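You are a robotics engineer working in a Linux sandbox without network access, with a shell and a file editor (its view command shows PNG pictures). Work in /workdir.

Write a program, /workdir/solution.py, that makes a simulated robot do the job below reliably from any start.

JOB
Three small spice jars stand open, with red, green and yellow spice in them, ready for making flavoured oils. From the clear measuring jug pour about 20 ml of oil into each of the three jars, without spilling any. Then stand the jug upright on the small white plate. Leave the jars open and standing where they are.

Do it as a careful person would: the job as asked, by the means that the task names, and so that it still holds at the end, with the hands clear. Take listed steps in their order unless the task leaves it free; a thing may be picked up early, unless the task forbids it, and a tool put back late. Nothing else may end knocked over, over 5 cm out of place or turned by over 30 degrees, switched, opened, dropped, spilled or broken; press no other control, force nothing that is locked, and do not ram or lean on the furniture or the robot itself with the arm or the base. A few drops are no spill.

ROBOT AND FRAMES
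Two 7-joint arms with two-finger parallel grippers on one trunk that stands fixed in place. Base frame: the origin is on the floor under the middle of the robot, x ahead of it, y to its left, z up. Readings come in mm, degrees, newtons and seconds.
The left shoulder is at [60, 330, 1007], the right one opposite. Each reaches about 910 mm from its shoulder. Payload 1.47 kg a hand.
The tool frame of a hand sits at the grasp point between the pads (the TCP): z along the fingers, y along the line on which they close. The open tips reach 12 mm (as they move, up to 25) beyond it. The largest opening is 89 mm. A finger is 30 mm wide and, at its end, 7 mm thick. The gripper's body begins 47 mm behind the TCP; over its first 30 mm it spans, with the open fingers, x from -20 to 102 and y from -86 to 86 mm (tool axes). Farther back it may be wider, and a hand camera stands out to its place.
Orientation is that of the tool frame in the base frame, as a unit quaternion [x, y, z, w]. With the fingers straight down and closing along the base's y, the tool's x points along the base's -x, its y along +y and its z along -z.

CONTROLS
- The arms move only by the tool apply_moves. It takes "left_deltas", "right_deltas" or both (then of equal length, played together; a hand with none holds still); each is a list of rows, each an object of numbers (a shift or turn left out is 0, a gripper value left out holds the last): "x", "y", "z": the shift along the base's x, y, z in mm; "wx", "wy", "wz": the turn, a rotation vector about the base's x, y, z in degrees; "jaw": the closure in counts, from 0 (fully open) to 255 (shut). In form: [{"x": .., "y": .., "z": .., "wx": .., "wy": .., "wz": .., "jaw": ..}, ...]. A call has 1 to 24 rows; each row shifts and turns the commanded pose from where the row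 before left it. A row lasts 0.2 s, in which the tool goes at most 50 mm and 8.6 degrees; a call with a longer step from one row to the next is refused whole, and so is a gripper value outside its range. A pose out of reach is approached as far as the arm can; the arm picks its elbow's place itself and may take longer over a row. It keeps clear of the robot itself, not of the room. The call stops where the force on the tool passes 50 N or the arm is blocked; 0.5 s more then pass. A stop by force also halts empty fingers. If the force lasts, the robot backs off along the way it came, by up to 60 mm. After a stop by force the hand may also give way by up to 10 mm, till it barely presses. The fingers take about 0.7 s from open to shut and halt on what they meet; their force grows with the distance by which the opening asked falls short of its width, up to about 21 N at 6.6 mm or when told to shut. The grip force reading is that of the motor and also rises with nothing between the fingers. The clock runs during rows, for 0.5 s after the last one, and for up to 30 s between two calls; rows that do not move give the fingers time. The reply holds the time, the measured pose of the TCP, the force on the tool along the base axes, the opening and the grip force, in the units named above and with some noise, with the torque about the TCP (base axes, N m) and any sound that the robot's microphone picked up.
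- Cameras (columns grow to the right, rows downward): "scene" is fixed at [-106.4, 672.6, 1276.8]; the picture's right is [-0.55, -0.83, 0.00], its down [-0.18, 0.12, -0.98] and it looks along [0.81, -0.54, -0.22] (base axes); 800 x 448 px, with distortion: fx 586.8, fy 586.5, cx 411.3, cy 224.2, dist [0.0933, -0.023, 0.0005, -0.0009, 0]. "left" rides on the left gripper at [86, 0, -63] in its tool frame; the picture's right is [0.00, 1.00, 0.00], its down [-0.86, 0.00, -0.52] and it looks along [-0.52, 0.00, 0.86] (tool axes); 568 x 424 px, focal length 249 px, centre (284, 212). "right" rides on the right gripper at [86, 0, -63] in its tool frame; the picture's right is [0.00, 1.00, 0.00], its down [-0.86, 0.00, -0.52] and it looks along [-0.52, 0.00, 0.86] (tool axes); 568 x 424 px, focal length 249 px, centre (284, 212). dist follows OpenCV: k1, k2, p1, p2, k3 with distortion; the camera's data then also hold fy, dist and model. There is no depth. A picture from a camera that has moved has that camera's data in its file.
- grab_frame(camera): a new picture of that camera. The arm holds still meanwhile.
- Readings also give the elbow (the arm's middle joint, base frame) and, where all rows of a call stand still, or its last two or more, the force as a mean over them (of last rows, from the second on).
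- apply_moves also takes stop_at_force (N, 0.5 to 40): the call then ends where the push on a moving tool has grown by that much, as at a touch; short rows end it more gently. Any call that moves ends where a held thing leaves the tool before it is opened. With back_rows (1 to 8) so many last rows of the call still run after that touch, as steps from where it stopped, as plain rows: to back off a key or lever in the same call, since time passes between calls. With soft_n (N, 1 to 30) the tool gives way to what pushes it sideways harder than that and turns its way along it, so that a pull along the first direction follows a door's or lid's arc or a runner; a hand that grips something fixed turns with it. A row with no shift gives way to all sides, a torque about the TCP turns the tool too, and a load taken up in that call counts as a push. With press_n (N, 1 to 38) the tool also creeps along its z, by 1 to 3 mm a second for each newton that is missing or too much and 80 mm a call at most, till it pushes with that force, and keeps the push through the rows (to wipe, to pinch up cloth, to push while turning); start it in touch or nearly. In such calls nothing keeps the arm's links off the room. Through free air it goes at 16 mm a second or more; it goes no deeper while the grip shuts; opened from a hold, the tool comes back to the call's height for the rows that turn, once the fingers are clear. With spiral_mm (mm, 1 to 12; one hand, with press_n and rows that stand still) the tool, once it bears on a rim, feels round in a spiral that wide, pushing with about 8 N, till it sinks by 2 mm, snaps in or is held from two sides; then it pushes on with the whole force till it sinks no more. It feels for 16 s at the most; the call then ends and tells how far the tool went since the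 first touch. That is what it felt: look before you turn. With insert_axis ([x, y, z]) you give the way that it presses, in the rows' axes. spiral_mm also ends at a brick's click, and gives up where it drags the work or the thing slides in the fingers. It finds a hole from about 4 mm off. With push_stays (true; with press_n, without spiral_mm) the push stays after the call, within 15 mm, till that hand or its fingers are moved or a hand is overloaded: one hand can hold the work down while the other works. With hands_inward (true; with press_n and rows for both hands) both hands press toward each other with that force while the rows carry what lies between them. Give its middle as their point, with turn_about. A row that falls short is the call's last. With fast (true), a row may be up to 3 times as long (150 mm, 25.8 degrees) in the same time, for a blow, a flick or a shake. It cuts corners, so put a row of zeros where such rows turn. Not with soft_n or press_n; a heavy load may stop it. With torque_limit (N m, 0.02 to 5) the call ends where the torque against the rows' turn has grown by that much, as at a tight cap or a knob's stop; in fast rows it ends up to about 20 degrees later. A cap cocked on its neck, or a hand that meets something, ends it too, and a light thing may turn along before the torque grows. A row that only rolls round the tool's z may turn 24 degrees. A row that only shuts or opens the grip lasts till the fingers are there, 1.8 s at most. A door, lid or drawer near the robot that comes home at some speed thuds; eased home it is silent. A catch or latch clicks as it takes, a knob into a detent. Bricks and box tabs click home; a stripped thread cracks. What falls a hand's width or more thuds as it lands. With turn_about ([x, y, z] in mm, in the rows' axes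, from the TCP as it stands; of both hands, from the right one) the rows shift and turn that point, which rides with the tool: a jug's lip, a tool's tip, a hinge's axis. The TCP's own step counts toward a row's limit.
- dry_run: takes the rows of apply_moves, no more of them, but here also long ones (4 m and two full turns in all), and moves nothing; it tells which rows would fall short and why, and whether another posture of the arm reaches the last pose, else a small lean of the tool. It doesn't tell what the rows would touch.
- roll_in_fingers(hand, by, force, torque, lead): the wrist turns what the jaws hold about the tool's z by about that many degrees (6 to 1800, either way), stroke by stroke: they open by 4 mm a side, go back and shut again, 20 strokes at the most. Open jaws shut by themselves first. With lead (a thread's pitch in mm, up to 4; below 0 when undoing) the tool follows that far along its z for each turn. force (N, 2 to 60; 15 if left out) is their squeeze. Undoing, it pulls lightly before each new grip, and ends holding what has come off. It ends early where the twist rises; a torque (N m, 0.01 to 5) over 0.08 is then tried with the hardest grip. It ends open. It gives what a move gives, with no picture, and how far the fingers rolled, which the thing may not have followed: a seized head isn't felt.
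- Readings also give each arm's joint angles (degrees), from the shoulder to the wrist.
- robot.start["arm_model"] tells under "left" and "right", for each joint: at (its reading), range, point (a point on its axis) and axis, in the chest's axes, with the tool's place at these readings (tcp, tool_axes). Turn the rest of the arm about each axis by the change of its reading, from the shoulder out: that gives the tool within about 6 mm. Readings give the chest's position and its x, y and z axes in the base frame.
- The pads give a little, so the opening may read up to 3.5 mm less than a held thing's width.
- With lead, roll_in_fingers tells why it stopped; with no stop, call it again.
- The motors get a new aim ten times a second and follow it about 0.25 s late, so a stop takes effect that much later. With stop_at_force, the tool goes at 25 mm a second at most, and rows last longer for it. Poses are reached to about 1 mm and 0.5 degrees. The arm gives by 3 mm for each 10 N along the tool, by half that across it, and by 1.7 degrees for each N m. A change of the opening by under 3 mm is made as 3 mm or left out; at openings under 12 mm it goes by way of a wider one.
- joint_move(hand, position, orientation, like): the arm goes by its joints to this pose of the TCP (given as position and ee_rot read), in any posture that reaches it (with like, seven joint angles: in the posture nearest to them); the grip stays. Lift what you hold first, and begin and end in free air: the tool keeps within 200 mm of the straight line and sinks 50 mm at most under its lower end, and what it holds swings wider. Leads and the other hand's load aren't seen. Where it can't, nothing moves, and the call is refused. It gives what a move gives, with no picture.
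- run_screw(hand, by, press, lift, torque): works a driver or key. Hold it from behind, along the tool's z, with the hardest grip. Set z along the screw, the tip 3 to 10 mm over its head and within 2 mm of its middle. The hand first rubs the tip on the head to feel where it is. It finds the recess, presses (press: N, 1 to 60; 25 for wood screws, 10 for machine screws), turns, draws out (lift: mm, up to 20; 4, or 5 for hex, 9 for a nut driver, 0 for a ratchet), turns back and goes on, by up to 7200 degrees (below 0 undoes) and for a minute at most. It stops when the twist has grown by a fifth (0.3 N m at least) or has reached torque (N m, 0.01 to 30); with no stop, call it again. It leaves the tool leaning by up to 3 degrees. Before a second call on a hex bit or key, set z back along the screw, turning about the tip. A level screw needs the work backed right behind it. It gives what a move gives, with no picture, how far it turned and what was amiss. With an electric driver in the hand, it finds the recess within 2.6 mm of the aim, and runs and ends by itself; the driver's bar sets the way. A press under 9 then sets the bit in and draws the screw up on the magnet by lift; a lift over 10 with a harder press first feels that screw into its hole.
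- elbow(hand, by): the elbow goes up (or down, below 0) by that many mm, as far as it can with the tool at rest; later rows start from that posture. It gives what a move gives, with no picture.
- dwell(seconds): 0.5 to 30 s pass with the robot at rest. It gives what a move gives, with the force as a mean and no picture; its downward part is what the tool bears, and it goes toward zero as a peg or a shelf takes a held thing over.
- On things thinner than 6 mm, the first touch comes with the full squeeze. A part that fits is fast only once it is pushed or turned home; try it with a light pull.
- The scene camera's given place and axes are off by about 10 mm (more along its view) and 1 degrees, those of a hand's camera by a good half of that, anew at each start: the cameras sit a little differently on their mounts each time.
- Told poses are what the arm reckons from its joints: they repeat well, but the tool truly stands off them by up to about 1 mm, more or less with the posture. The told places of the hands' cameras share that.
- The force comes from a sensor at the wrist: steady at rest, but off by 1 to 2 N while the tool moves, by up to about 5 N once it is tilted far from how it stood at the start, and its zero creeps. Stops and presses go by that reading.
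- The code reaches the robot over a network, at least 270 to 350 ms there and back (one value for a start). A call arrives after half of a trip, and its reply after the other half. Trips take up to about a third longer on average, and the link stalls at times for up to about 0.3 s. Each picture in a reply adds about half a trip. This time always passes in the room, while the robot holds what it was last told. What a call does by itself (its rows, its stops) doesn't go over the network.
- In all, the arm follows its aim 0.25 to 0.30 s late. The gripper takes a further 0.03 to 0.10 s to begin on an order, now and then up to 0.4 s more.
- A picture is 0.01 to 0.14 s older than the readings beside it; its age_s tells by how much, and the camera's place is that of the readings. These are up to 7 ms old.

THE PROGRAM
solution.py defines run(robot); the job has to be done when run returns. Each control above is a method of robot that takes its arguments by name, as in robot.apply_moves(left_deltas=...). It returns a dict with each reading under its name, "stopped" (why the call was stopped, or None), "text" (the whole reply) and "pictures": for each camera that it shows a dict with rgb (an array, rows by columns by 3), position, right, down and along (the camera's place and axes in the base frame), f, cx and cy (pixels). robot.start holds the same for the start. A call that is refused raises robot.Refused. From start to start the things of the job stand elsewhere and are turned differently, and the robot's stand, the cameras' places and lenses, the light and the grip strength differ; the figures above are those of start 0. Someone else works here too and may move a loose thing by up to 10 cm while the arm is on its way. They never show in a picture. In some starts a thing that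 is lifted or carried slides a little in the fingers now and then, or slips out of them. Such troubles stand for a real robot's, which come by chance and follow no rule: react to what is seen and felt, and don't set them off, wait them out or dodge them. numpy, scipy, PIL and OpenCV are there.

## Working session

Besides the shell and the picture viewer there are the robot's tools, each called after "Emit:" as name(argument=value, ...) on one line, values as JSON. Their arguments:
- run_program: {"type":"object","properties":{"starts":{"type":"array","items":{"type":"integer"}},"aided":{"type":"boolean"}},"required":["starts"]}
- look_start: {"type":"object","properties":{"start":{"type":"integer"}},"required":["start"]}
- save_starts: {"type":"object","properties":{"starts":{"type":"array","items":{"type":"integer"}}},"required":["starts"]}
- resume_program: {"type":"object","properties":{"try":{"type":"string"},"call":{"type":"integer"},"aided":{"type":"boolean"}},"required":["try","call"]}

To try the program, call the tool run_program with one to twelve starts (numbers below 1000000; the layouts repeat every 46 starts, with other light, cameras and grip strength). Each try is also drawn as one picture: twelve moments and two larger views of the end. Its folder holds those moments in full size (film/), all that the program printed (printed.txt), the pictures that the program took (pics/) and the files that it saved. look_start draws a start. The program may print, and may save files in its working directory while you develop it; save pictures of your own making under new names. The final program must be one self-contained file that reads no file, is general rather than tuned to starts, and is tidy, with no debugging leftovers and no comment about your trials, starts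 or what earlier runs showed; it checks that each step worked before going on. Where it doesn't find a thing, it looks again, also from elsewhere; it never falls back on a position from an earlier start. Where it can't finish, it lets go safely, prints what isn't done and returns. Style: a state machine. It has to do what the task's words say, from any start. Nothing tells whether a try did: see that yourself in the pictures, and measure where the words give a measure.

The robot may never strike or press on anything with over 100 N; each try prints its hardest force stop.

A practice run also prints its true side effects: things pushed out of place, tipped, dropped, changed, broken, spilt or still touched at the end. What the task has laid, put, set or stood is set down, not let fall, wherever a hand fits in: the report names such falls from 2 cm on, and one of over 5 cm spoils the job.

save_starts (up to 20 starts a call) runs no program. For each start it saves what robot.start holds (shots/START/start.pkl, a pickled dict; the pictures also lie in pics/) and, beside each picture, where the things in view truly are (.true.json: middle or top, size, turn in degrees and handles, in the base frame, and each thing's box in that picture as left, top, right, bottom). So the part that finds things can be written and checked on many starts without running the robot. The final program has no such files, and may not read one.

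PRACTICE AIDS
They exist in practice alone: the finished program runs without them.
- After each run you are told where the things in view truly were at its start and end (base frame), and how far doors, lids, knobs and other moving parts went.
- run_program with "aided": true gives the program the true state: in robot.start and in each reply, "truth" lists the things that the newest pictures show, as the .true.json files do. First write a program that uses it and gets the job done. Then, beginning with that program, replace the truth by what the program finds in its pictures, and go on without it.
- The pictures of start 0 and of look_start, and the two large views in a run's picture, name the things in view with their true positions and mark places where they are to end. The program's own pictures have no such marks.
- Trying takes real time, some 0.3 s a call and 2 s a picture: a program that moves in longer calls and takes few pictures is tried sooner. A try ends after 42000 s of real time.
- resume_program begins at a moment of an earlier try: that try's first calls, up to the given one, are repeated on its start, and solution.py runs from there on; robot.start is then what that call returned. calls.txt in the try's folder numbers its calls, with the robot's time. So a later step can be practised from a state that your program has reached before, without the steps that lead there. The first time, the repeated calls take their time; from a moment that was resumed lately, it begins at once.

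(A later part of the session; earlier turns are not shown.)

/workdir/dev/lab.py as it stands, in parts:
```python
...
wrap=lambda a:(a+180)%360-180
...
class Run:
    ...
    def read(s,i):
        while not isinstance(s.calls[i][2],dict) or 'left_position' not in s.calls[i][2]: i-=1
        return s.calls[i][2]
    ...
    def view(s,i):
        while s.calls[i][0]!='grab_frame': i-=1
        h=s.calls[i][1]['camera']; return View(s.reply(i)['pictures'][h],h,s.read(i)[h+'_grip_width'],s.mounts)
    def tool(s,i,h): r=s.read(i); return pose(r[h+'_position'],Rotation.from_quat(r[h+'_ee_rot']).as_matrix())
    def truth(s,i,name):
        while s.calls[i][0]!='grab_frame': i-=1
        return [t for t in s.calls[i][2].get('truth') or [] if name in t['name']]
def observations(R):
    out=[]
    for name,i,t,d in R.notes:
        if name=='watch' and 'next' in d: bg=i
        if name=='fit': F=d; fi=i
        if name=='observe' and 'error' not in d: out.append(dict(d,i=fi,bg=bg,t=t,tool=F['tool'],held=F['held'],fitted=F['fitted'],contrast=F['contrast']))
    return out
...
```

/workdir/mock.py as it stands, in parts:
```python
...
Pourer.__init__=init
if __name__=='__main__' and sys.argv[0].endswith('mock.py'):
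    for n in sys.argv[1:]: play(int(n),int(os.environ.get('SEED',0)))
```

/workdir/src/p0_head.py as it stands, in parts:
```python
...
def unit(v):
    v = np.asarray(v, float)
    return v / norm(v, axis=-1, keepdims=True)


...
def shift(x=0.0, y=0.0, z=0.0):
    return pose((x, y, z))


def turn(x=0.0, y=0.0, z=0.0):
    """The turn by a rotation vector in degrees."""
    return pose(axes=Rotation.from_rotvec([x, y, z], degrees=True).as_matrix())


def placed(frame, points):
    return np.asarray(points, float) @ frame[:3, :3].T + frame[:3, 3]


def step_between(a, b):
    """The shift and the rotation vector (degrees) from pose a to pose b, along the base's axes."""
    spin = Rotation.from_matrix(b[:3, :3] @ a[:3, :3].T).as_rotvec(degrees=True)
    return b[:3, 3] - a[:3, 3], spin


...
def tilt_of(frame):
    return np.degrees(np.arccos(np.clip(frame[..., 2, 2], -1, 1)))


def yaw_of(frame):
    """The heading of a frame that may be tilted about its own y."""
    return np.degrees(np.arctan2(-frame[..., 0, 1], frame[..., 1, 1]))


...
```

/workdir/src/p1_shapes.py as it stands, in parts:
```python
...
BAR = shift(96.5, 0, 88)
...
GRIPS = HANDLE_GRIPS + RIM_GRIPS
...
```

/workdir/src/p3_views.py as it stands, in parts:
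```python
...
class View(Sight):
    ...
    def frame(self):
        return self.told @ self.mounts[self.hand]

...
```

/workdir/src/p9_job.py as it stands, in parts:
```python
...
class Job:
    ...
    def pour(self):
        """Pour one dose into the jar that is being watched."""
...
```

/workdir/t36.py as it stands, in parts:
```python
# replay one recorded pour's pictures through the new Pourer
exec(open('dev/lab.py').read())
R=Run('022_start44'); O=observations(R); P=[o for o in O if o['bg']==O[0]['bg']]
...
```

Emit:
run_program(starts=[6,9,10,12,14,15,17,0,8,32,5,18], aided=true)

```text
start 6: the program ran to its end; ended at 428 s after 215 calls; force stops 0; side effects: spilled 17 ml or g; spilled 17 ml, and the words allow no drop; something was spilt; picture: runs/033_start6/film.png
truly, at the start (base frame, mm): measuring jug middle [594.0, 271.0, 982.0], turned -118.0 degrees; spice jar middle [441.0, 169.0, 960.0], turned 57.0 degrees; spice jar middle [587.0, -133.0, 960.0], turned 51.0 degrees; spice jar middle [667.0, -255.0, 960.0], turned -104.0 degrees; side plate middle [835.0, 181.0, 920.0], turned 114.0 degrees; lid middle [470.0, -400.0, 919.0], turned -90.0 degrees
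truly, at the end (base frame, mm): measuring jug middle [838.0, 198.0, 989.0], turned 92.0 degrees; spice jar middle [441.0, 169.0, 960.0], turned 57.0 degrees; spice jar middle [587.0, -133.0, 960.0], turned 51.0 degrees; spice jar middle [667.0, -255.0, 960.0], turned -104.0 degrees; side plate middle [835.0, 181.0, 920.0], turned 114.0 degrees; lid middle [470.0, -460.0, 919.0], turned -90.0 degrees; lid middle [470.0, -400.0, 919.0], turned -90.0 degrees; lid middle [530.0, -430.0, 919.0], turned -90.0 degrees
truly, parts that move: clean steel grinder jar hub turns from 0 (shut) to 360 (open) degrees: 0 at the start, 0 to 0 on the way, 0 at the end; tap spout turns from 0 (shut) to 60 (open) degrees: 0 at the start, 0 to 0 on the way, 0 at the end; top back counter drawer slides from 0 (shut) to 475 (open) mm: 0 at the start, 0 to 0 on the way, 0 at the end; second back counter drawer slides from 0 (shut) to 475 (open) mm: 0 at the start, 0 to 0 on the way, 0 at the end; tap lever turns from 0 (shut) to 40 (open) degrees: 0 at the start, 0 to 0 on the way, 0 at the end
MISS next
poured about 19 ml into the green jar
poured about 20 ml into the red jar
poured about 20 ml into the yellow jar
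the jug stands on the plate
calls 216 t 427.9 cpu 27 left ml 110

start 9: the program ran to its end; ended at 425 s after 217 calls; force stops 0; side effects: spilled 17 ml or g; spilled 17 ml, and the words allow no drop; something was spilt; picture: runs/033_start9/film.png
truly, at the start (base frame, mm): measuring jug middle [560.0, 386.0, 982.0], turned 138.0 degrees; spice jar middle [558.0, 155.0, 960.0], turned -48.0 degrees; spice jar middle [417.0, 64.0, 960.0], turned 101.0 degrees; spice jar middle [487.0, -129.0, 960.0], turned 35.0 degrees; side plate middle [811.0, 378.0, 920.0], turned -23.0 degrees
truly, at the end (base frame, mm): measuring jug middle [796.0, 389.0, 989.0], turned 157.0 degrees; spice jar middle [558.0, 155.0, 960.0], turned -48.0 degrees; spice jar middle [417.0, 64.0, 960.0], turned 101.0 degrees; spice jar middle [487.0, -129.0, 960.0], turned 35.0 degrees; side plate middle [811.0, 378.0, 920.0], turned -23.0 degrees; lid middle [470.0, -410.0, 919.0], turned -90.0 degrees; lid middle [470.0, -350.0, 919.0], turned -90.0 degrees; lid middle [530.0, -380.0, 919.0], turned -90.0 degrees
truly, parts that move: clean steel grinder jar hub turns from 0 (shut) to 360 (open) degrees: 0 at the start, 0 to 0 on the way, 0 at the end; top back counter drawer slides from 0 (shut) to 475 (open) mm: 0 at the start, 0 to 0 on the way, 0 at the end; tap spout turns from 0 (shut) to 60 (open) degrees: 0 at the start, 0 to 0 on the way, 0 at the end; tap lever turns from 0 (shut) to 40 (open) degrees: 0 at the start, 0 to 0 on the way, 0 at the end
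MISS next
poured about 19 ml into the green jar
poured about 20 ml into the red jar
poured about 19 ml into the yellow jar
the jug stands on the plate
calls 218 t 424.6 cpu 28 left ml 84

start 10: the program ran to its end; ended at 412 s after 214 calls; force stops 0; side effects: spilled 18 ml or g; spilled 18 ml, and the words allow no drop; something was spilt; picture: runs/033_start10/film.png
truly, at the start (base frame, mm): measuring jug middle [556.0, 386.0, 982.0], turned -41.0 degrees; spice jar middle [656.0, 231.0, 960.0], turned -5.0 degrees; spice jar middle [514.0, -232.0, 960.0], turned 55.0 degrees; spice jar middle [675.0, -144.0, 960.0], turned 60.0 degrees; side plate middle [842.0, 293.0, 920.0], turned 131.0 degrees; lid middle [470.0, -350.0, 919.0], turned -90.0 degrees; lid middle [530.0, -380.0, 919.0], turned -90.0 degrees; lid middle [470.0, -410.0, 919.0], turned -90.0 degrees
truly, at the end (base frame, mm): measuring jug middle [847.0, 310.0, 989.0], turned 95.0 degrees; spice jar middle [656.0, 231.0, 960.0], turned -5.0 degrees; spice jar middle [514.0, -232.0, 960.0], turned 55.0 degrees; spice jar middle [675.0, -144.0, 960.0], turned 60.0 degrees; side plate middle [842.0, 293.0, 920.0], turned 131.0 degrees; lid middle [470.0, -410.0, 919.0], turned -90.0 degrees; lid middle [470.0, -350.0, 919.0], turned -90.0 degrees; lid middle [530.0, -380.0, 919.0], turned -90.0 degrees
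truly, parts that move: clean steel grinder jar hub turns from 0 (shut) to 360 (open) degrees: 0 at the start, 0 to 0 on the way, 0 at the end; tap lever turns from 0 (shut) to 40 (open) degrees: 0 at the start, 0 to 0 on the way, 0 at the end
MISS next
poured about 21 ml into the green jar
poured about 19 ml into the yellow jar
poured about 19 ml into the red jar
the jug stands on the plate
calls 215 t 411.8 cpu 27 left ml 89

start 12: the program ran to its end; ended at 455 s after 233 calls; force stops 0; side effects: spilled 25 ml or g; spilled 25 ml, and the words allow no drop; something was spilt; picture: runs/033_start12/film.png
truly, at the start (base frame, mm): measuring jug middle [487.0, 258.0, 982.0], turned 95.0 degrees; spice jar middle [773.0, -12.0, 960.0], turned 150.0 degrees; spice jar middle [637.0, -55.0, 960.0], turned 136.0 degrees; spice jar middle [476.0, -338.0, 960.0], turned -145.0 degrees; side plate middle [806.0, 185.0, 920.0], turned 179.0 degrees; lid middle [470.0, -400.0, 919.0], turned -90.0 degrees; lid middle [470.0, -460.0, 919.0], turned -90.0 degrees; lid middle [530.0, -430.0, 919.0], turned -90.0 degrees
truly, at the end (base frame, mm): measuring jug middle [795.0, 199.0, 989.0], turned 135.0 degrees; spice jar middle [773.0, -12.0, 960.0], turned 150.0 degrees; spice jar middle [637.0, -55.0, 960.0], turned 136.0 degrees; spice jar middle [476.0, -338.0, 960.0], turned -145.0 degrees; side plate middle [806.0, 185.0, 920.0], turned 179.0 degrees; lid middle [470.0, -460.0, 919.0], turned -90.0 degrees; lid middle [470.0, -400.0, 919.0], turned -90.0 degrees; lid middle [530.0, -430.0, 919.0], turned -90.0 degrees
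truly, parts that move: clean steel grinder jar hub turns from 0 (shut) to 360 (open) degrees: 0 at the start, 0 to 0 on the way, 0 at the end; tap lever turns from 0 (shut) to 40 (open) degrees: 0 at the start, 0 to 0 on the way, 0 at the end
GRASP: the red jar is not where it was
poured about 19 ml into the yellow jar
MISS next
poured about 21 ml into the green jar
poured about 19 ml into the red jar
the jug stands on the plate
calls 234 t 455.0 cpu 30 left ml 94

start 14: the program ran to its end; ended at 454 s after 234 calls; force stops 0; side effects: spilled 41 ml or g; spilled 41 ml, and the words allow no drop; something was spilt; picture: runs/033_start14/film.png
truly, at the start (base frame, mm): measuring jug middle [438.0, 342.0, 982.0], turned -92.0 degrees; spice jar middle [517.0, 108.0, 960.0], turned 35.0 degrees; spice jar middle [448.0, -2.0, 960.0], turned -70.0 degrees; spice jar middle [645.0, 58.0, 960.0], turned 112.0 degrees; side plate middle [831.0, 297.0, 920.0], turned -154.0 degrees; lid middle [470.0, -400.0, 919.0], turned -90.0 degrees; lid middle [470.0, -460.0, 919.0], turned -90.0 degrees; lid middle [530.0, -430.0, 919.0], turned -90.0 degrees
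truly, at the end (base frame, mm): measuring jug middle [821.0, 309.0, 989.0], turned 138.0 degrees; spice jar middle [517.0, 108.0, 960.0], turned 35.0 degrees; spice jar middle [448.0, -2.0, 960.0], turned -70.0 degrees; spice jar middle [645.0, 58.0, 960.0], turned 112.0 degrees; side plate middle [831.0, 297.0, 920.0], turned -154.0 degrees; lid middle [470.0, -460.0, 919.0], turned -90.0 degrees; lid middle [470.0, -400.0, 919.0], turned -90.0 degrees; lid middle [530.0, -430.0, 919.0], turned -90.0 degrees
truly, parts that move: clean steel grinder jar hub turns from 0 (shut) to 360 (open) degrees: 0 at the start, 0 to 0 on the way, 0 at the end; tap spout turns from 0 (shut) to 60 (open) degrees: 0 at the start, 0 to 0 on the way, 0 at the end; top back counter drawer slides from 0 (shut) to 475 (open) mm: 0 at the start, 0 to 0 on the way, 0 at the end; second back counter drawer slides from 0 (shut) to 475 (open) mm: 0 at the start, 0 to 0 on the way, 0 at the end; tap lever turns from 0 (shut) to 40 (open) degrees: 0 at the start, 0 to 0 on the way, 0 at the end
poured about 20 ml into the red jar
poured about 20 ml into the green jar
MISS next
poured about 20 ml into the yellow jar
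the jug stands on the plate
calls 235 t 454.2 cpu 28 left ml 98

start 15: the program ran to its end; ended at 532 s after 254 calls; force stops 0; side effects: spilled 21 ml or g; spilled 21 ml, and the words allow no drop; something was spilt; picture: runs/033_start15/film.png
truly, at the start (base frame, mm): measuring jug middle [481.0, 240.0, 982.0], turned 32.0 degrees; spice jar middle [725.0, -32.0, 960.0], turned 151.0 degrees; spice jar middle [472.0, -218.0, 960.0], turned 172.0 degrees; spice jar middle [685.0, -296.0, 960.0], turned 32.0 degrees; side plate middle [773.0, 255.0, 920.0], turned 59.0 degrees; lid middle [470.0, -450.0, 919.0], turned -90.0 degrees; lid middle [470.0, -510.0, 919.0], turned -90.0 degrees; lid middle [530.0, -480.0, 919.0], turned -90.0 degrees
truly, at the end (base frame, mm): measuring jug middle [782.0, 240.0, 989.0], turned -59.0 degrees; spice jar middle [725.0, -32.0, 960.0], turned 151.0 degrees; spice jar middle [472.0, -218.0, 960.0], turned 172.0 degrees; spice jar middle [685.0, -296.0, 960.0], turned 32.0 degrees; side plate middle [773.0, 255.0, 920.0], turned 59.0 degrees; lid middle [470.0, -450.0, 919.0], turned -90.0 degrees; lid middle [470.0, -510.0, 919.0], turned -90.0 degrees; lid middle [530.0, -480.0, 919.0], turned -90.0 degrees
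truly, parts that move: clean steel grinder jar hub turns from 0 (shut) to 360 (open) degrees: 0 at the start, 0 to 0 on the way, 0 at the end; tap spout turns from 0 (shut) to 60 (open) degrees: 0 at the start, 0 to 0 on the way, 0 at the end; tap lever turns from 0 (shut) to 40 (open) degrees: 0 at the start, 0 to 0 on the way, 0 at the end
poured about 20 ml into the green jar
MISS next
poured about 21 ml into the red jar
poured about 21 ml into the yellow jar
the jug stands on the plate
calls 255 t 531.6 cpu 29 left ml 103

start 17: the program ran to its end; ended at 440 s after 214 calls; force stops 0; side effects: spilled 15 ml or g; spilled 15 ml, and the words allow no drop; something was spilt; picture: runs/033_start17/film.png
truly, at the start (base frame, mm): measuring jug middle [484.0, 191.0, 982.0], turned -42.0 degrees; spice jar middle [514.0, -47.0, 960.0], turned 45.0 degrees; spice jar middle [674.0, -253.0, 960.0], turned 0.0 degrees; spice jar middle [607.0, -142.0, 960.0], turned 111.0 degrees; side plate middle [761.0, 146.0, 920.0], turned -152.0 degrees; lid middle [470.0, -450.0, 919.0], turned -90.0 degrees; lid middle [530.0, -480.0, 919.0], turned -90.0 degrees; lid middle [470.0, -510.0, 919.0], turned -90.0 degrees; clean steel grinder jar middle [716.0, -501.0, 969.0], turned -110.0 degrees; lid middle [864.0, -220.0, 1177.0], turned -100.0 degrees
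truly, at the end (base frame, mm): measuring jug middle [751.0, 157.0, 989.0], turned 139.0 degrees; spice jar middle [514.0, -47.0, 960.0], turned 45.0 degrees; spice jar middle [674.0, -253.0, 960.0], turned 0.0 degrees; spice jar middle [607.0, -142.0, 960.0], turned 111.0 degrees; side plate middle [761.0, 146.0, 920.0], turned -152.0 degrees; lid middle [470.0, -450.0, 919.0], turned -90.0 degrees; lid middle [470.0, -510.0, 919.0], turned -90.0 degrees; lid middle [530.0, -480.0, 919.0], turned -90.0 degrees
truly, parts that move: clean steel grinder jar hub turns from 0 (shut) to 360 (open) degrees: 0 at the start, 0 to 0 on the way, 0 at the end; tap spout turns from 0 (shut) to 60 (open) degrees: 0 at the start, 0 to 0 on the way, 0 at the end
MISS next
poured about 19 ml into the red jar
poured about 19 ml into the yellow jar
poured about 20 ml into the green jar
the jug stands on the plate
calls 215 t 439.5 cpu 26 left ml 112

start 0: the program ran to its end; ended at 463 s after 230 calls; force stops 0; side effects: none; picture: runs/033_start0/film.png
truly, at the start (base frame, mm): measuring jug middle [491.0, 285.0, 982.0], turned -51.0 degrees; spice jar middle [531.0, 72.0, 960.0], turned 152.0 degrees; spice jar middle [509.0, -31.0, 960.0], turned -105.0 degrees; spice jar middle [676.0, -182.0, 960.0], turned -81.0 degrees; side plate middle [816.0, 332.0, 920.0], turned 37.0 degrees; lid middle [470.0, -350.0, 919.0], turned -90.0 degrees; lid middle [470.0, -410.0, 919.0], turned -90.0 degrees; lid middle [530.0, -380.0, 919.0], turned -90.0 degrees
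truly, at the end (base frame, mm): measuring jug middle [824.0, 317.0, 989.0], turned -60.0 degrees; spice jar middle [531.0, 72.0, 960.0], turned 151.0 degrees; spice jar middle [509.0, -31.0, 960.0], turned -105.0 degrees; spice jar middle [676.0, -182.0, 960.0], turned -81.0 degrees; side plate middle [816.0, 332.0, 920.0], turned 37.0 degrees; lid middle [470.0, -410.0, 919.0], turned -90.0 degrees; lid middle [470.0, -350.0, 919.0], turned -90.0 degrees; lid middle [530.0, -380.0, 919.0], turned -90.0 degrees
truly, parts that move: clean steel grinder jar hub turns from 0 (shut) to 360 (open) degrees: 0 at the start, 0 to 0 on the way, 0 at the end; top back counter drawer slides from 0 (shut) to 475 (open) mm: 0 at the start, 0 to 0 on the way, 0 at the end; second back counter drawer slides from 0 (shut) to 475 (open) mm: 0 at the start, 0 to 0 on the way, 0 at the end; tap spout turns from 0 (shut) to 60 (open) degrees: 0 at the start, 0 to 0 on the way, 0 at the end; tap lever turns from 0 (shut) to 40 (open) degrees: 0 at the start, 0 to 0 on the way, 0 at the end
poured about 21 ml into the green jar
poured about 18 ml into the yellow jar
poured about 20 ml into the red jar
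the jug stands on the plate
calls 231 t 463.0 cpu 30 left ml 118

start 8: the program ran to its end; ended at 463 s after 217 calls; force stops 0; side effects: none; picture: runs/033_start8/film.png
truly, at the start (base frame, mm): measuring jug middle [385.0, 21.0, 982.0], turned -89.0 degrees; spice jar middle [413.0, -168.0, 960.0], turned -84.0 degrees; spice jar middle [597.0, 49.0, 960.0], turned -43.0 degrees; spice jar middle [367.0, -312.0, 960.0], turned -175.0 degrees; side plate middle [695.0, 253.0, 920.0], turned -143.0 degrees
truly, at the end (base frame, mm): measuring jug middle [684.0, 241.0, 989.0], turned -98.0 degrees; spice jar middle [413.0, -168.0, 960.0], turned -84.0 degrees; spice jar middle [597.0, 49.0, 960.0], turned -43.0 degrees; spice jar middle [367.0, -312.0, 960.0], turned -175.0 degrees; side plate middle [695.0, 253.0, 920.0], turned -143.0 degrees; lid middle [420.0, -460.0, 919.0], turned -90.0 degrees; lid middle [420.0, -400.0, 919.0], turned -90.0 degrees; lid middle [480.0, -430.0, 919.0], turned -90.0 degrees
truly, parts that move: clean steel grinder jar hub turns from 0 (shut) to 360 (open) degrees: 0 at the start, 0 to 0 on the way, 0 at the end; tap spout turns from 0 (shut) to 60 (open) degrees: 0 at the start, 0 to 0 on the way, 0 at the end; top back counter drawer slides from 0 (shut) to 475 (open) mm: 0 at the start, 0 to 0 on the way, 0 at the end; second back counter drawer slides from 0 (shut) to 475 (open) mm: 0 at the start, 0 to 0 on the way, 0 at the end
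poured about 19 ml into the green jar
poured about 19 ml into the yellow jar
poured about 19 ml into the red jar
PLACE: the plate is not where it was
PLACE: the plate is not where it was
the jug stands on the plate
calls 218 t 463.0 cpu 27 left ml 85

start 32: the program ran to its end; ended at 446 s after 224 calls; force stops 0; side effects: spilled 1 ml, and the words allow no drop; picture: runs/033_start32/film.png
truly, at the start (base frame, mm): measuring jug middle [487.0, 254.0, 982.0], turned 74.0 degrees; spice jar middle [688.0, 300.0, 960.0], turned -98.0 degrees; spice jar middle [817.0, -40.0, 960.0], turned 163.0 degrees; spice jar middle [714.0, -52.0, 960.0], turned -53.0 degrees; side plate middle [947.0, 244.0, 920.0], turned 126.0 degrees; lid middle [520.0, -400.0, 919.0], turned -90.0 degrees; lid middle [520.0, -460.0, 919.0], turned -90.0 degrees; lid middle [580.0, -430.0, 919.0], turned -90.0 degrees
truly, at the end (base frame, mm): measuring jug middle [934.0, 259.0, 989.0], turned 120.0 degrees; spice jar middle [688.0, 300.0, 960.0], turned -98.0 degrees; spice jar middle [817.0, -40.0, 960.0], turned 163.0 degrees; spice jar middle [714.0, -52.0, 960.0], turned -53.0 degrees; side plate middle [947.0, 244.0, 920.0], turned 126.0 degrees; lid middle [520.0, -460.0, 919.0], turned -90.0 degrees; lid middle [520.0, -400.0, 919.0], turned -90.0 degrees; lid middle [580.0, -430.0, 919.0], turned -90.0 degrees
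truly, parts that move: clean steel grinder jar hub turns from 0 (shut) to 360 (open) degrees: 0 at the start, 0 to 0 on the way, 0 at the end; top back counter drawer slides from 0 (shut) to 475 (open) mm: 0 at the start, 0 to 0 on the way, 0 at the end; second back counter drawer slides from 0 (shut) to 475 (open) mm: 0 at the start, 0 to 0 on the way, 0 at the end; tap spout turns from 0 (shut) to 60 (open) degrees: 0 at the start, 0 to 0 on the way, 0 at the end; tap lever turns from 0 (shut) to 40 (open) degrees: 0 at the start, 0 to 0 on the way, 0 at the end
poured about 20 ml into the yellow jar
poured about 19 ml into the green jar
poured about 18 ml into the red jar
the jug stands on the plate
calls 225 t 446.2 cpu 26 left ml 98

start 5: the program ran to its end; ended at 660 s after 397 calls; force stops 0; side effects: measuring jug tipped; spilled 136 ml or g; spilled 136 ml, and the words allow no drop; measuring jug was dropped, not set down; something was spilt; picture: runs/033_start5/film.png
truly, at the start (base frame, mm): measuring jug middle [584.0, 393.0, 982.0], turned 2.0 degrees; spice jar middle [391.0, 318.0, 960.0], turned -108.0 degrees; spice jar middle [756.0, 94.0, 960.0], turned -24.0 degrees; spice jar middle [632.0, 90.0, 960.0], turned 175.0 degrees; side plate middle [816.0, 386.0, 920.0], turned 107.0 degrees
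truly, at the end (base frame, mm): measuring jug middle [663.0, 282.0, 958.0], turned 11.0 degrees; spice jar middle [391.0, 318.0, 960.0], turned -108.0 degrees; spice jar middle [756.0, 94.0, 960.0], turned -24.0 degrees; spice jar middle [632.0, 90.0, 960.0], turned 175.0 degrees; side plate middle [816.0, 386.0, 920.0], turned 107.0 degrees; lid middle [420.0, -410.0, 919.0], turned -90.0 degrees; lid middle [420.0, -350.0, 919.0], turned -90.0 degrees; lid middle [480.0, -380.0, 919.0], turned -90.0 degrees
truly, parts that move: clean steel grinder jar hub turns from 0 (shut) to 360 (open) degrees: 0 at the start, 0 to 0 on the way, 0 at the end; top back counter drawer slides from 0 (shut) to 475 (open) mm: 0 at the start, 0 to 0 on the way, 0 at the end
POUR: the jug cannot be tilted any further
POUR: the jug cannot be tilted any further
POUR: the jug cannot be tilted any further
RECOVER: the left hand did not get where it was sent (stopped in row 5 (left hand): the held thing left the tool; the commanded pose is now the measured one)
the jug has slipped out of the fingers
FIND_JUG: the jug was not found
FIND_JUG: the jug was not found
FIND_JUG: the jug was not found
FIND_JUG: the jug was not found
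FIND_JUG: the jug was not found
FIND_JUG: the jug was not found
FIND_JUG: the jug was not found
FIND_JUG: the jug was not found
FIND_JUG: the jug was not found
FIND_JUG: the jug was not found
FIND_JUG: the jug was not found
not done: oil for the red jar, oil for the green jar, oil for the yellow jar, the jug on the plate
calls 398 t 660.2 cpu 43 left ml 68

start 18: the program ran to its end; ended at 592 s after 327 calls; force stops 0; side effects: spice jar tipped; measuring jug tipped; spilled 67 ml or g; spilled 67 ml, and the words allow no drop; spice jar was pushed out of place; measuring jug was dropped, not set down; picture: runs/033_start18/film.png
truly, at the start (base frame, mm): measuring jug middle [522.0, 354.0, 982.0], turned 14.0 degrees; spice jar middle [611.0, 182.0, 960.0], turned 173.0 degrees; spice jar middle [405.0, -90.0, 960.0], turned -20.0 degrees; spice jar middle [445.0, 79.0, 960.0], turned 147.0 degrees; side plate middle [799.0, 278.0, 920.0], turned -172.0 degrees
truly, at the end (base frame, mm): measuring jug middle [651.0, 106.0, 958.0], turned -48.0 degrees; spice jar middle [606.0, 253.0, 932.0], turned -177.0 degrees; spice jar middle [405.0, -90.0, 960.0], turned -20.0 degrees; spice jar middle [445.0, 79.0, 960.0], turned 147.0 degrees; side plate middle [799.0, 278.0, 920.0], turned -172.0 degrees; lid middle [470.0, -460.0, 919.0], turned -90.0 degrees; lid middle [470.0, -400.0, 919.0], turned -90.0 degrees; lid middle [530.0, -430.0, 919.0], turned -90.0 degrees
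truly, parts that move: clean steel grinder jar hub turns from 0 (shut) to 360 (open) degrees: 0 at the start, 0 to 0 on the way, 0 at the end; tap spout turns from 0 (shut) to 60 (open) degrees: 0 at the start, 0 to 0 on the way, 0 at the end; tap lever turns from 0 (shut) to 40 (open) degrees: 0 at the start, 0 to 0 on the way, 0 at the end; top back counter drawer slides from 0 (shut) to 475 (open) mm: 0 at the start, 0 to 0 on the way, 0 at the end
poured about 20 ml into the yellow jar
poured about 20 ml into the red jar
WATCH: the red jar is not where it was
poured about 20 ml into the green jar
POUR: the left hand did not get where it was sent (stopped in row 16 (left hand): the held thing left the tool; the commanded pose is now the measured one)
the jug has slipped out of the fingers
FIND_JUG: the jug's handle was not found
FIND_JUG: the jug was not found
FIND_JUG: the jug was not found
FIND_JUG: the jug was not found
FIND_JUG: the jug was not found
FIND_JUG: the jug was not found
FIND_JUG: the jug was not found
FIND_JUG: the jug was not found
FIND_JUG: the jug was not found
FIND_JUG: the jug was not found
FIND_JUG: the jug was not found
FIND_JUG: the jug was not found
FIND_JUG: the jug was not found
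not done: the jug on the plate
calls 328 t 591.4 cpu 40 left ml 67
```

```bash
cd /workdir
cat > aim.py <<'E'
exec(open('dev/lab.py').read())
def true_held(R,i,h,g):
    T=R.truth(i,'jug')
    if not T: return None
    t=T[0]; tool=R.tool(i,h); H=lambda x:GRIPS[g].held@BAR@shift(*x[:3])@turn(x[3],x[4],0)@inv(BAR)
    def res(x):
        J=tool@H(x); return np.r_[placed(J,[16,0,72.5])-t['centre'],tilt_of(J)-t.get('tilt',0),wrap(np.degrees(np.arctan2(J[1,0],J[0,0]))-t['yaw'])*0,x[3]*.02,x[4]*.3]
    return least_squares(res,np.zeros(5)).x,t
if __name__=='__main__' and sys.argv[0]=='aim.py':
  for a in sys.argv[1:]:
    R=Run(a); O=observations(R)
    for bg in sorted({o['bg'] for o in O}):
        P=[o for o in O if o['bg']==bg]; W=[n for n in R.notes if n[0]=='watch' and n[1]==bg][0][3]; g=W['grip']; h=W['holder']; e=R.view(bg).frame[:3,3]-P[0]['mouth']
        s='%s %s%d t%d n%d view(%d,%d,%d)'%(a[9:],h[0],g,P[0]['t'],len(P),wrap(np.degrees(np.arctan2(e[1],e[0]))-P[0]['heading']-180),np.degrees(np.arcsin(unit(e)[2])),norm(e))
        for o in (P[0],P[-1]):
            D=inv(BAR)@inv(GRIPS[g].held)@o['fitted']@BAR; T=R.truth(o['i'],'jug'); J=o['tool']@GRIPS[g].held
            s+=' | fit %s r%.0f c%.2f'%(D[1:3,3].round().astype(int),step_between(np.eye(4),D)[1][0],o['contrast'])
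            if T: s+=' true %s dt%.1f yaw%.0f'%((placed(inv(J),T[0]['centre'])-[16,0,72.5]).round().astype(int),T[0]['tilt']-o['tilt'],wrap(T[0]['yaw']-yaw_of(J)))
        print(s,'run@',([o['running'] for o in P]+[True]).index(True),'f%d'%P[-1]['front'],'th%.1f'%P[-1]['tilt'])
E
python3 aim.py 033_start{5,18,32,14,0,8,12,17,6,9,10,15}; python3 -c "
exec(open('dev/lab.py').read())
R=Run('033_start18'); print(R.truth(observations(R)[-1]['i'],'jug'))"
```

```text
5 l0 t175 n39 view(14,39,208) | fit [-10  -2] r3 c0.03 true [  1  -9 -11] dt0.2 yaw8 | fit [-4  2] r0 c0.02 true [  0  -8 -10] dt-0.1 yaw46 run@ 39 f83 th86.1
5 l0 t384 n10 view(14,40,203) | fit [-15   0] r5 c0.02 true [  0  -8 -14] dt1.3 yaw7 | fit [-5  1] r1 c0.01 true [  0 -11 -15] dt0.2 yaw7 run@ 10 f75 th85.8
5 l0 t465 n9 view(14,40,204) | fit [-18   0] r6 c0.02 true [  1 -12 -18] dt1.8 yaw1 | fit [-12  -1] r2 c0.02 true [  0 -12 -16] dt0.4 yaw10 run@ 9 f63 th83.6
18 l0 t131 n17 view(1,55,207) | fit [-7 -2] r3 c0.12 true [ 0 -7 -5] dt0.3 yaw7 | fit [-7 -9] r5 c0.13 true [ -1  -7 -11] dt0.3 yaw13 run@ 11 f108 th71.7
18 l0 t244 n7 view(0,55,206) | fit [-6 -8] r6 c0.13 true [ -1  -7 -10] dt0.1 yaw9 | fit [-7 -7] r4 c0.11 true [ -2  -7 -10] dt0.2 yaw13 run@ 2 f111 th73.8
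18 l0 t353 n7 view(14,55,206) | fit [-2 -7] r4 c0.01 true [  3 -19 -24] dt3.2 yaw20 | fit [-19 -18] r15 c0.22 true [ -1 -13 -19] dt-0.0 yaw28 run@ 2 f115 th76.0
32 l0 t126 n16 view(2,53,213) | fit [-2 -3] r9 c0.09 true [-1 -8 -6] dt-0.2 yaw8 | fit [ -7 -11] r5 c0.13 true [ -1  -6 -12] dt0.7 yaw11 run@ 10 f105 th69.3
32 l0 t293 n7 view(-13,53,211) | fit [-5 -7] r3 c0.11 true [ -1  -7 -11] dt-0.4 yaw6 | fit [-6 -9] r3 c0.15 true [ -1  -8 -10] dt-0.1 yaw13 run@ 2 f107 th71.1
32 l0 t363 n7 view(-28,39,217) | fit [-7 -7] r4 c0.12 true [ -1  -7 -12] dt-0.0 yaw8 | fit [ -8 -10] r6 c0.09 true [ -1  -7 -11] dt0.2 yaw15 run@ 2 f118 th72.8
14 l0 t182 n20 view(0,53,210) | fit [0 3] r-0 c0.09 true [-1  0 -1] dt0.8 yaw-1 | fit [0 3] r-1 c0.10 true [-1  0  0] dt0.7 yaw-1 run@ 14 f113 th69.3
14 l0 t306 n7 view(0,53,211) | fit [-6 -4] r12 c0.07 true [ -1  -9 -12] dt1.0 yaw6 | fit [-11  -9] r6 c0.07 true [  0  -9 -12] dt0.1 yaw11 run@ 7 f120 th70.9
14 l0 t371 n7 view(-10,44,236) | fit [-11   3] r4 c0.08 true [  0  -8 -12] dt1.1 yaw7 | fit [-10 -10] r9 c0.12 true [ -1  -8 -13] dt0.2 yaw17 run@ 2 f108 th72.8
0 r1 t129 n18 view(-2,55,207) | fit [-1 -7] r1 c0.14 true [-1 -9 -8] dt1.2 yaw-2 | fit [-3 -6] r-1 c0.18 true [-1 -8 -7] dt0.5 yaw-5 run@ 12 f113 th67.5
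0 r1 t240 n7 view(-2,39,210) | fit [ 0 -5] r-1 c0.09 true [ 0 -8 -8] dt1.0 yaw-5 | fit [ 0 -5] r-1 c0.13 true [-1 -9 -7] dt0.9 yaw-8 run@ 2 f108 th69.1
0 l1 t380 n7 view(-44,54,197) | fit [-2  0] r0 c0.07 true [ 1 -1  0] dt-0.0 yaw1 | fit [-2  0] r0 c0.07 true [ 0 -1  1] dt0.6 yaw2 run@ 2 f114 th70.4
8 r1 t139 n13 view(13,40,207) | fit [-6 -8] r0 c0.14 true [ 1 -8 -7] dt0.2 yaw-1 | fit [-6 -7] r0 c0.18 true [ 0 -8 -6] dt0.6 yaw-2 run@ 7 f114 th70.4
8 r1 t234 n7 view(13,53,210) | fit [ -3 -11] r-2 c0.03 true [  0 -11  -5] dt0.9 yaw-3 | fit [-5 -9] r-6 c0.04 true [  0 -11  -5] dt0.1 yaw-6 run@ 3 f114 th71.9
8 r1 t303 n7 view(-17,53,212) | fit [ 11 -15] r-1 c0.19 true [  0  -6 -11] dt2.0 yaw-6 | fit [ 1 -9] r-18 c0.21 true [  0  -6 -10] dt-0.1 yaw-27 run@ 2 f111 th74.1
12 l0 t175 n22 view(-1,55,206) | fit [1 3] r0 c0.15 true [ 0 -1  0] dt0.2 yaw-0 | fit [1 3] r0 c0.17 true [ 0 -1  1] dt0.7 yaw-0 run@ 16 f109 th69.3
12 l0 t308 n7 view(-1,47,229) | fit [1 3] r1 c0.10 true [ 0 -1  0] dt0.2 yaw0 | fit [1 2] r0 c0.11 true [ 0 -1  1] dt0.7 yaw0 run@ 2 f110 th71.3
12 l0 t372 n7 view(-16,55,204) | fit [1 2] r1 c0.11 true [ 0 -1  0] dt1.0 yaw0 | fit [1 2] r-0 c0.10 true [ 0 -2  0] dt1.0 yaw1 run@ 2 f110 th73.0
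17 l1 t125 n14 view(-12,45,220) | fit [0 1] r1 c0.09 true [ 1  0 -1] dt0.5 yaw1 | fit [0 3] r2 c0.10 true [ 0 -1 -1] dt-0.2 yaw2 run@ 8 f107 th68.2
17 l1 t232 n7 view(-45,52,194) | fit [-1  1] r-0 c0.07 true [-1 -1 -1] dt0.4 yaw2 | fit [1 2] r2 c0.09 true [ 0 -1 -1] dt0.5 yaw2 run@ 2 f111 th69.5
17 l0 t357 n7 view(0,53,192) | fit [-1  1] r1 c0.09 true [0 0 0] dt0.2 yaw2 | fit [-2  1] r1 c0.11 true [ 0  0 -1] dt0.6 yaw5 run@ 2 f108 th71.4
6 l0 t179 n14 view(-9,43,226) | fit [-1  0] r1 c0.09 true [ 0 -1 -1] dt0.3 yaw-0 | fit [-1  0] r2 c0.10 true [ 0 -1  0] dt0.6 yaw3 run@ 8 f106 th68.4
6 l0 t278 n7 view(2,51,200) | fit [-1  0] r2 c0.12 true [-1 -1  0] dt0.2 yaw3 | fit [-1 -1] r2 c0.14 true [ 0 -1 -1] dt0.1 yaw4 run@ 2 f107 th69.9
6 l0 t348 n7 view(3,50,202) | fit [-1 -1] r2 c0.15 true [ 1 -2  0] dt0.2 yaw4 | fit [-1  0] r2 c0.12 true [ 1 -1  0] dt0.3 yaw5 run@ 2 f112 th71.7
9 l0 t118 n14 view(2,45,225) | fit [-6 -1] r2 c0.09 true [ 0 -6 -3] dt0.4 yaw5 | fit [-7 -8] r4 c0.09 true [-1 -6 -9] dt0.7 yaw11 run@ 8 f109 th70.3
9 l0 t218 n7 view(3,54,199) | fit [-10 -13] r6 c0.11 true [ -1  -9 -12] dt-0.1 yaw9 | fit [-10 -13] r6 c0.13 true [ -1  -8 -13] dt0.7 yaw17 run@ 2 f113 th72.3
9 l0 t341 n7 view(2,53,201) | fit [-7 -6] r5 c0.16 true [ 0 -9 -8] dt0.1 yaw9 | fit [-6 -8] r7 c0.16 true [ 0 -9 -8] dt0.9 yaw23 run@ 2 f110 th74.1
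10 l0 t177 n14 view(-10,46,234) | fit [-2 -1] r1 c0.11 true [ 0 -2 -1] dt0.2 yaw-0 | fit [-1  0] r1 c0.15 true [ 1 -1 -1] dt-0.1 yaw1 run@ 8 f110 th70.1
10 l0 t269 n7 view(-13,53,208) | fit [-1  1] r0 c0.18 true [ 1 -1 -1] dt-0.1 yaw0 | fit [-2  1] r-1 c0.17 true [ 1 -1 -1] dt0.4 yaw-0 run@ 2 f111 th71.6
10 l0 t333 n7 view(-28,39,208) | fit [-1  1] r-4 c0.09 true [ 1 -2 -4] dt0.3 yaw-2 | fit [2 0] r-1 c0.08 true [ 0 -2 -4] dt0.5 yaw-2 run@ 2 f115 th73.5
15 l0 t130 n17 view(16,55,208) | fit [0 2] r-1 c0.13 true [-1  1  0] dt0.2 yaw-1 | fit [0 2] r0 c0.14 true [1 2 0] dt0.7 yaw-1 run@ 11 f108 th68.3
15 l0 t244 n7 view(1,45,237) | fit [2 2] r1 c0.14 true [ 1  3 -2] dt1.2 yaw2 | fit [1 3] r-0 c0.14 true [ 0  2 -1] dt0.6 yaw2 run@ 2 f109 th70.4
15 r1 t383 n7 view(29,40,200) | fit [  0 -14] r4 c0.13 true [ 1 -9 -4] dt-0.3 yaw-1 | fit [  0 -12] r-4 c0.18 true [ 0 -6 -5] dt-0.4 yaw-13 run@ 2 f110 th72.4
[{'name': 'measuring jug', 'centre': [487.0, -43.0, 1087.0], 'size': [173.0, 120.0, 145.0], 'yaw': 44.0, 'tilt': 76, 'foot_top_z': [982.0, 1192.0], 'handles': [[494.0, -33.0, 1167.0]]}]
```

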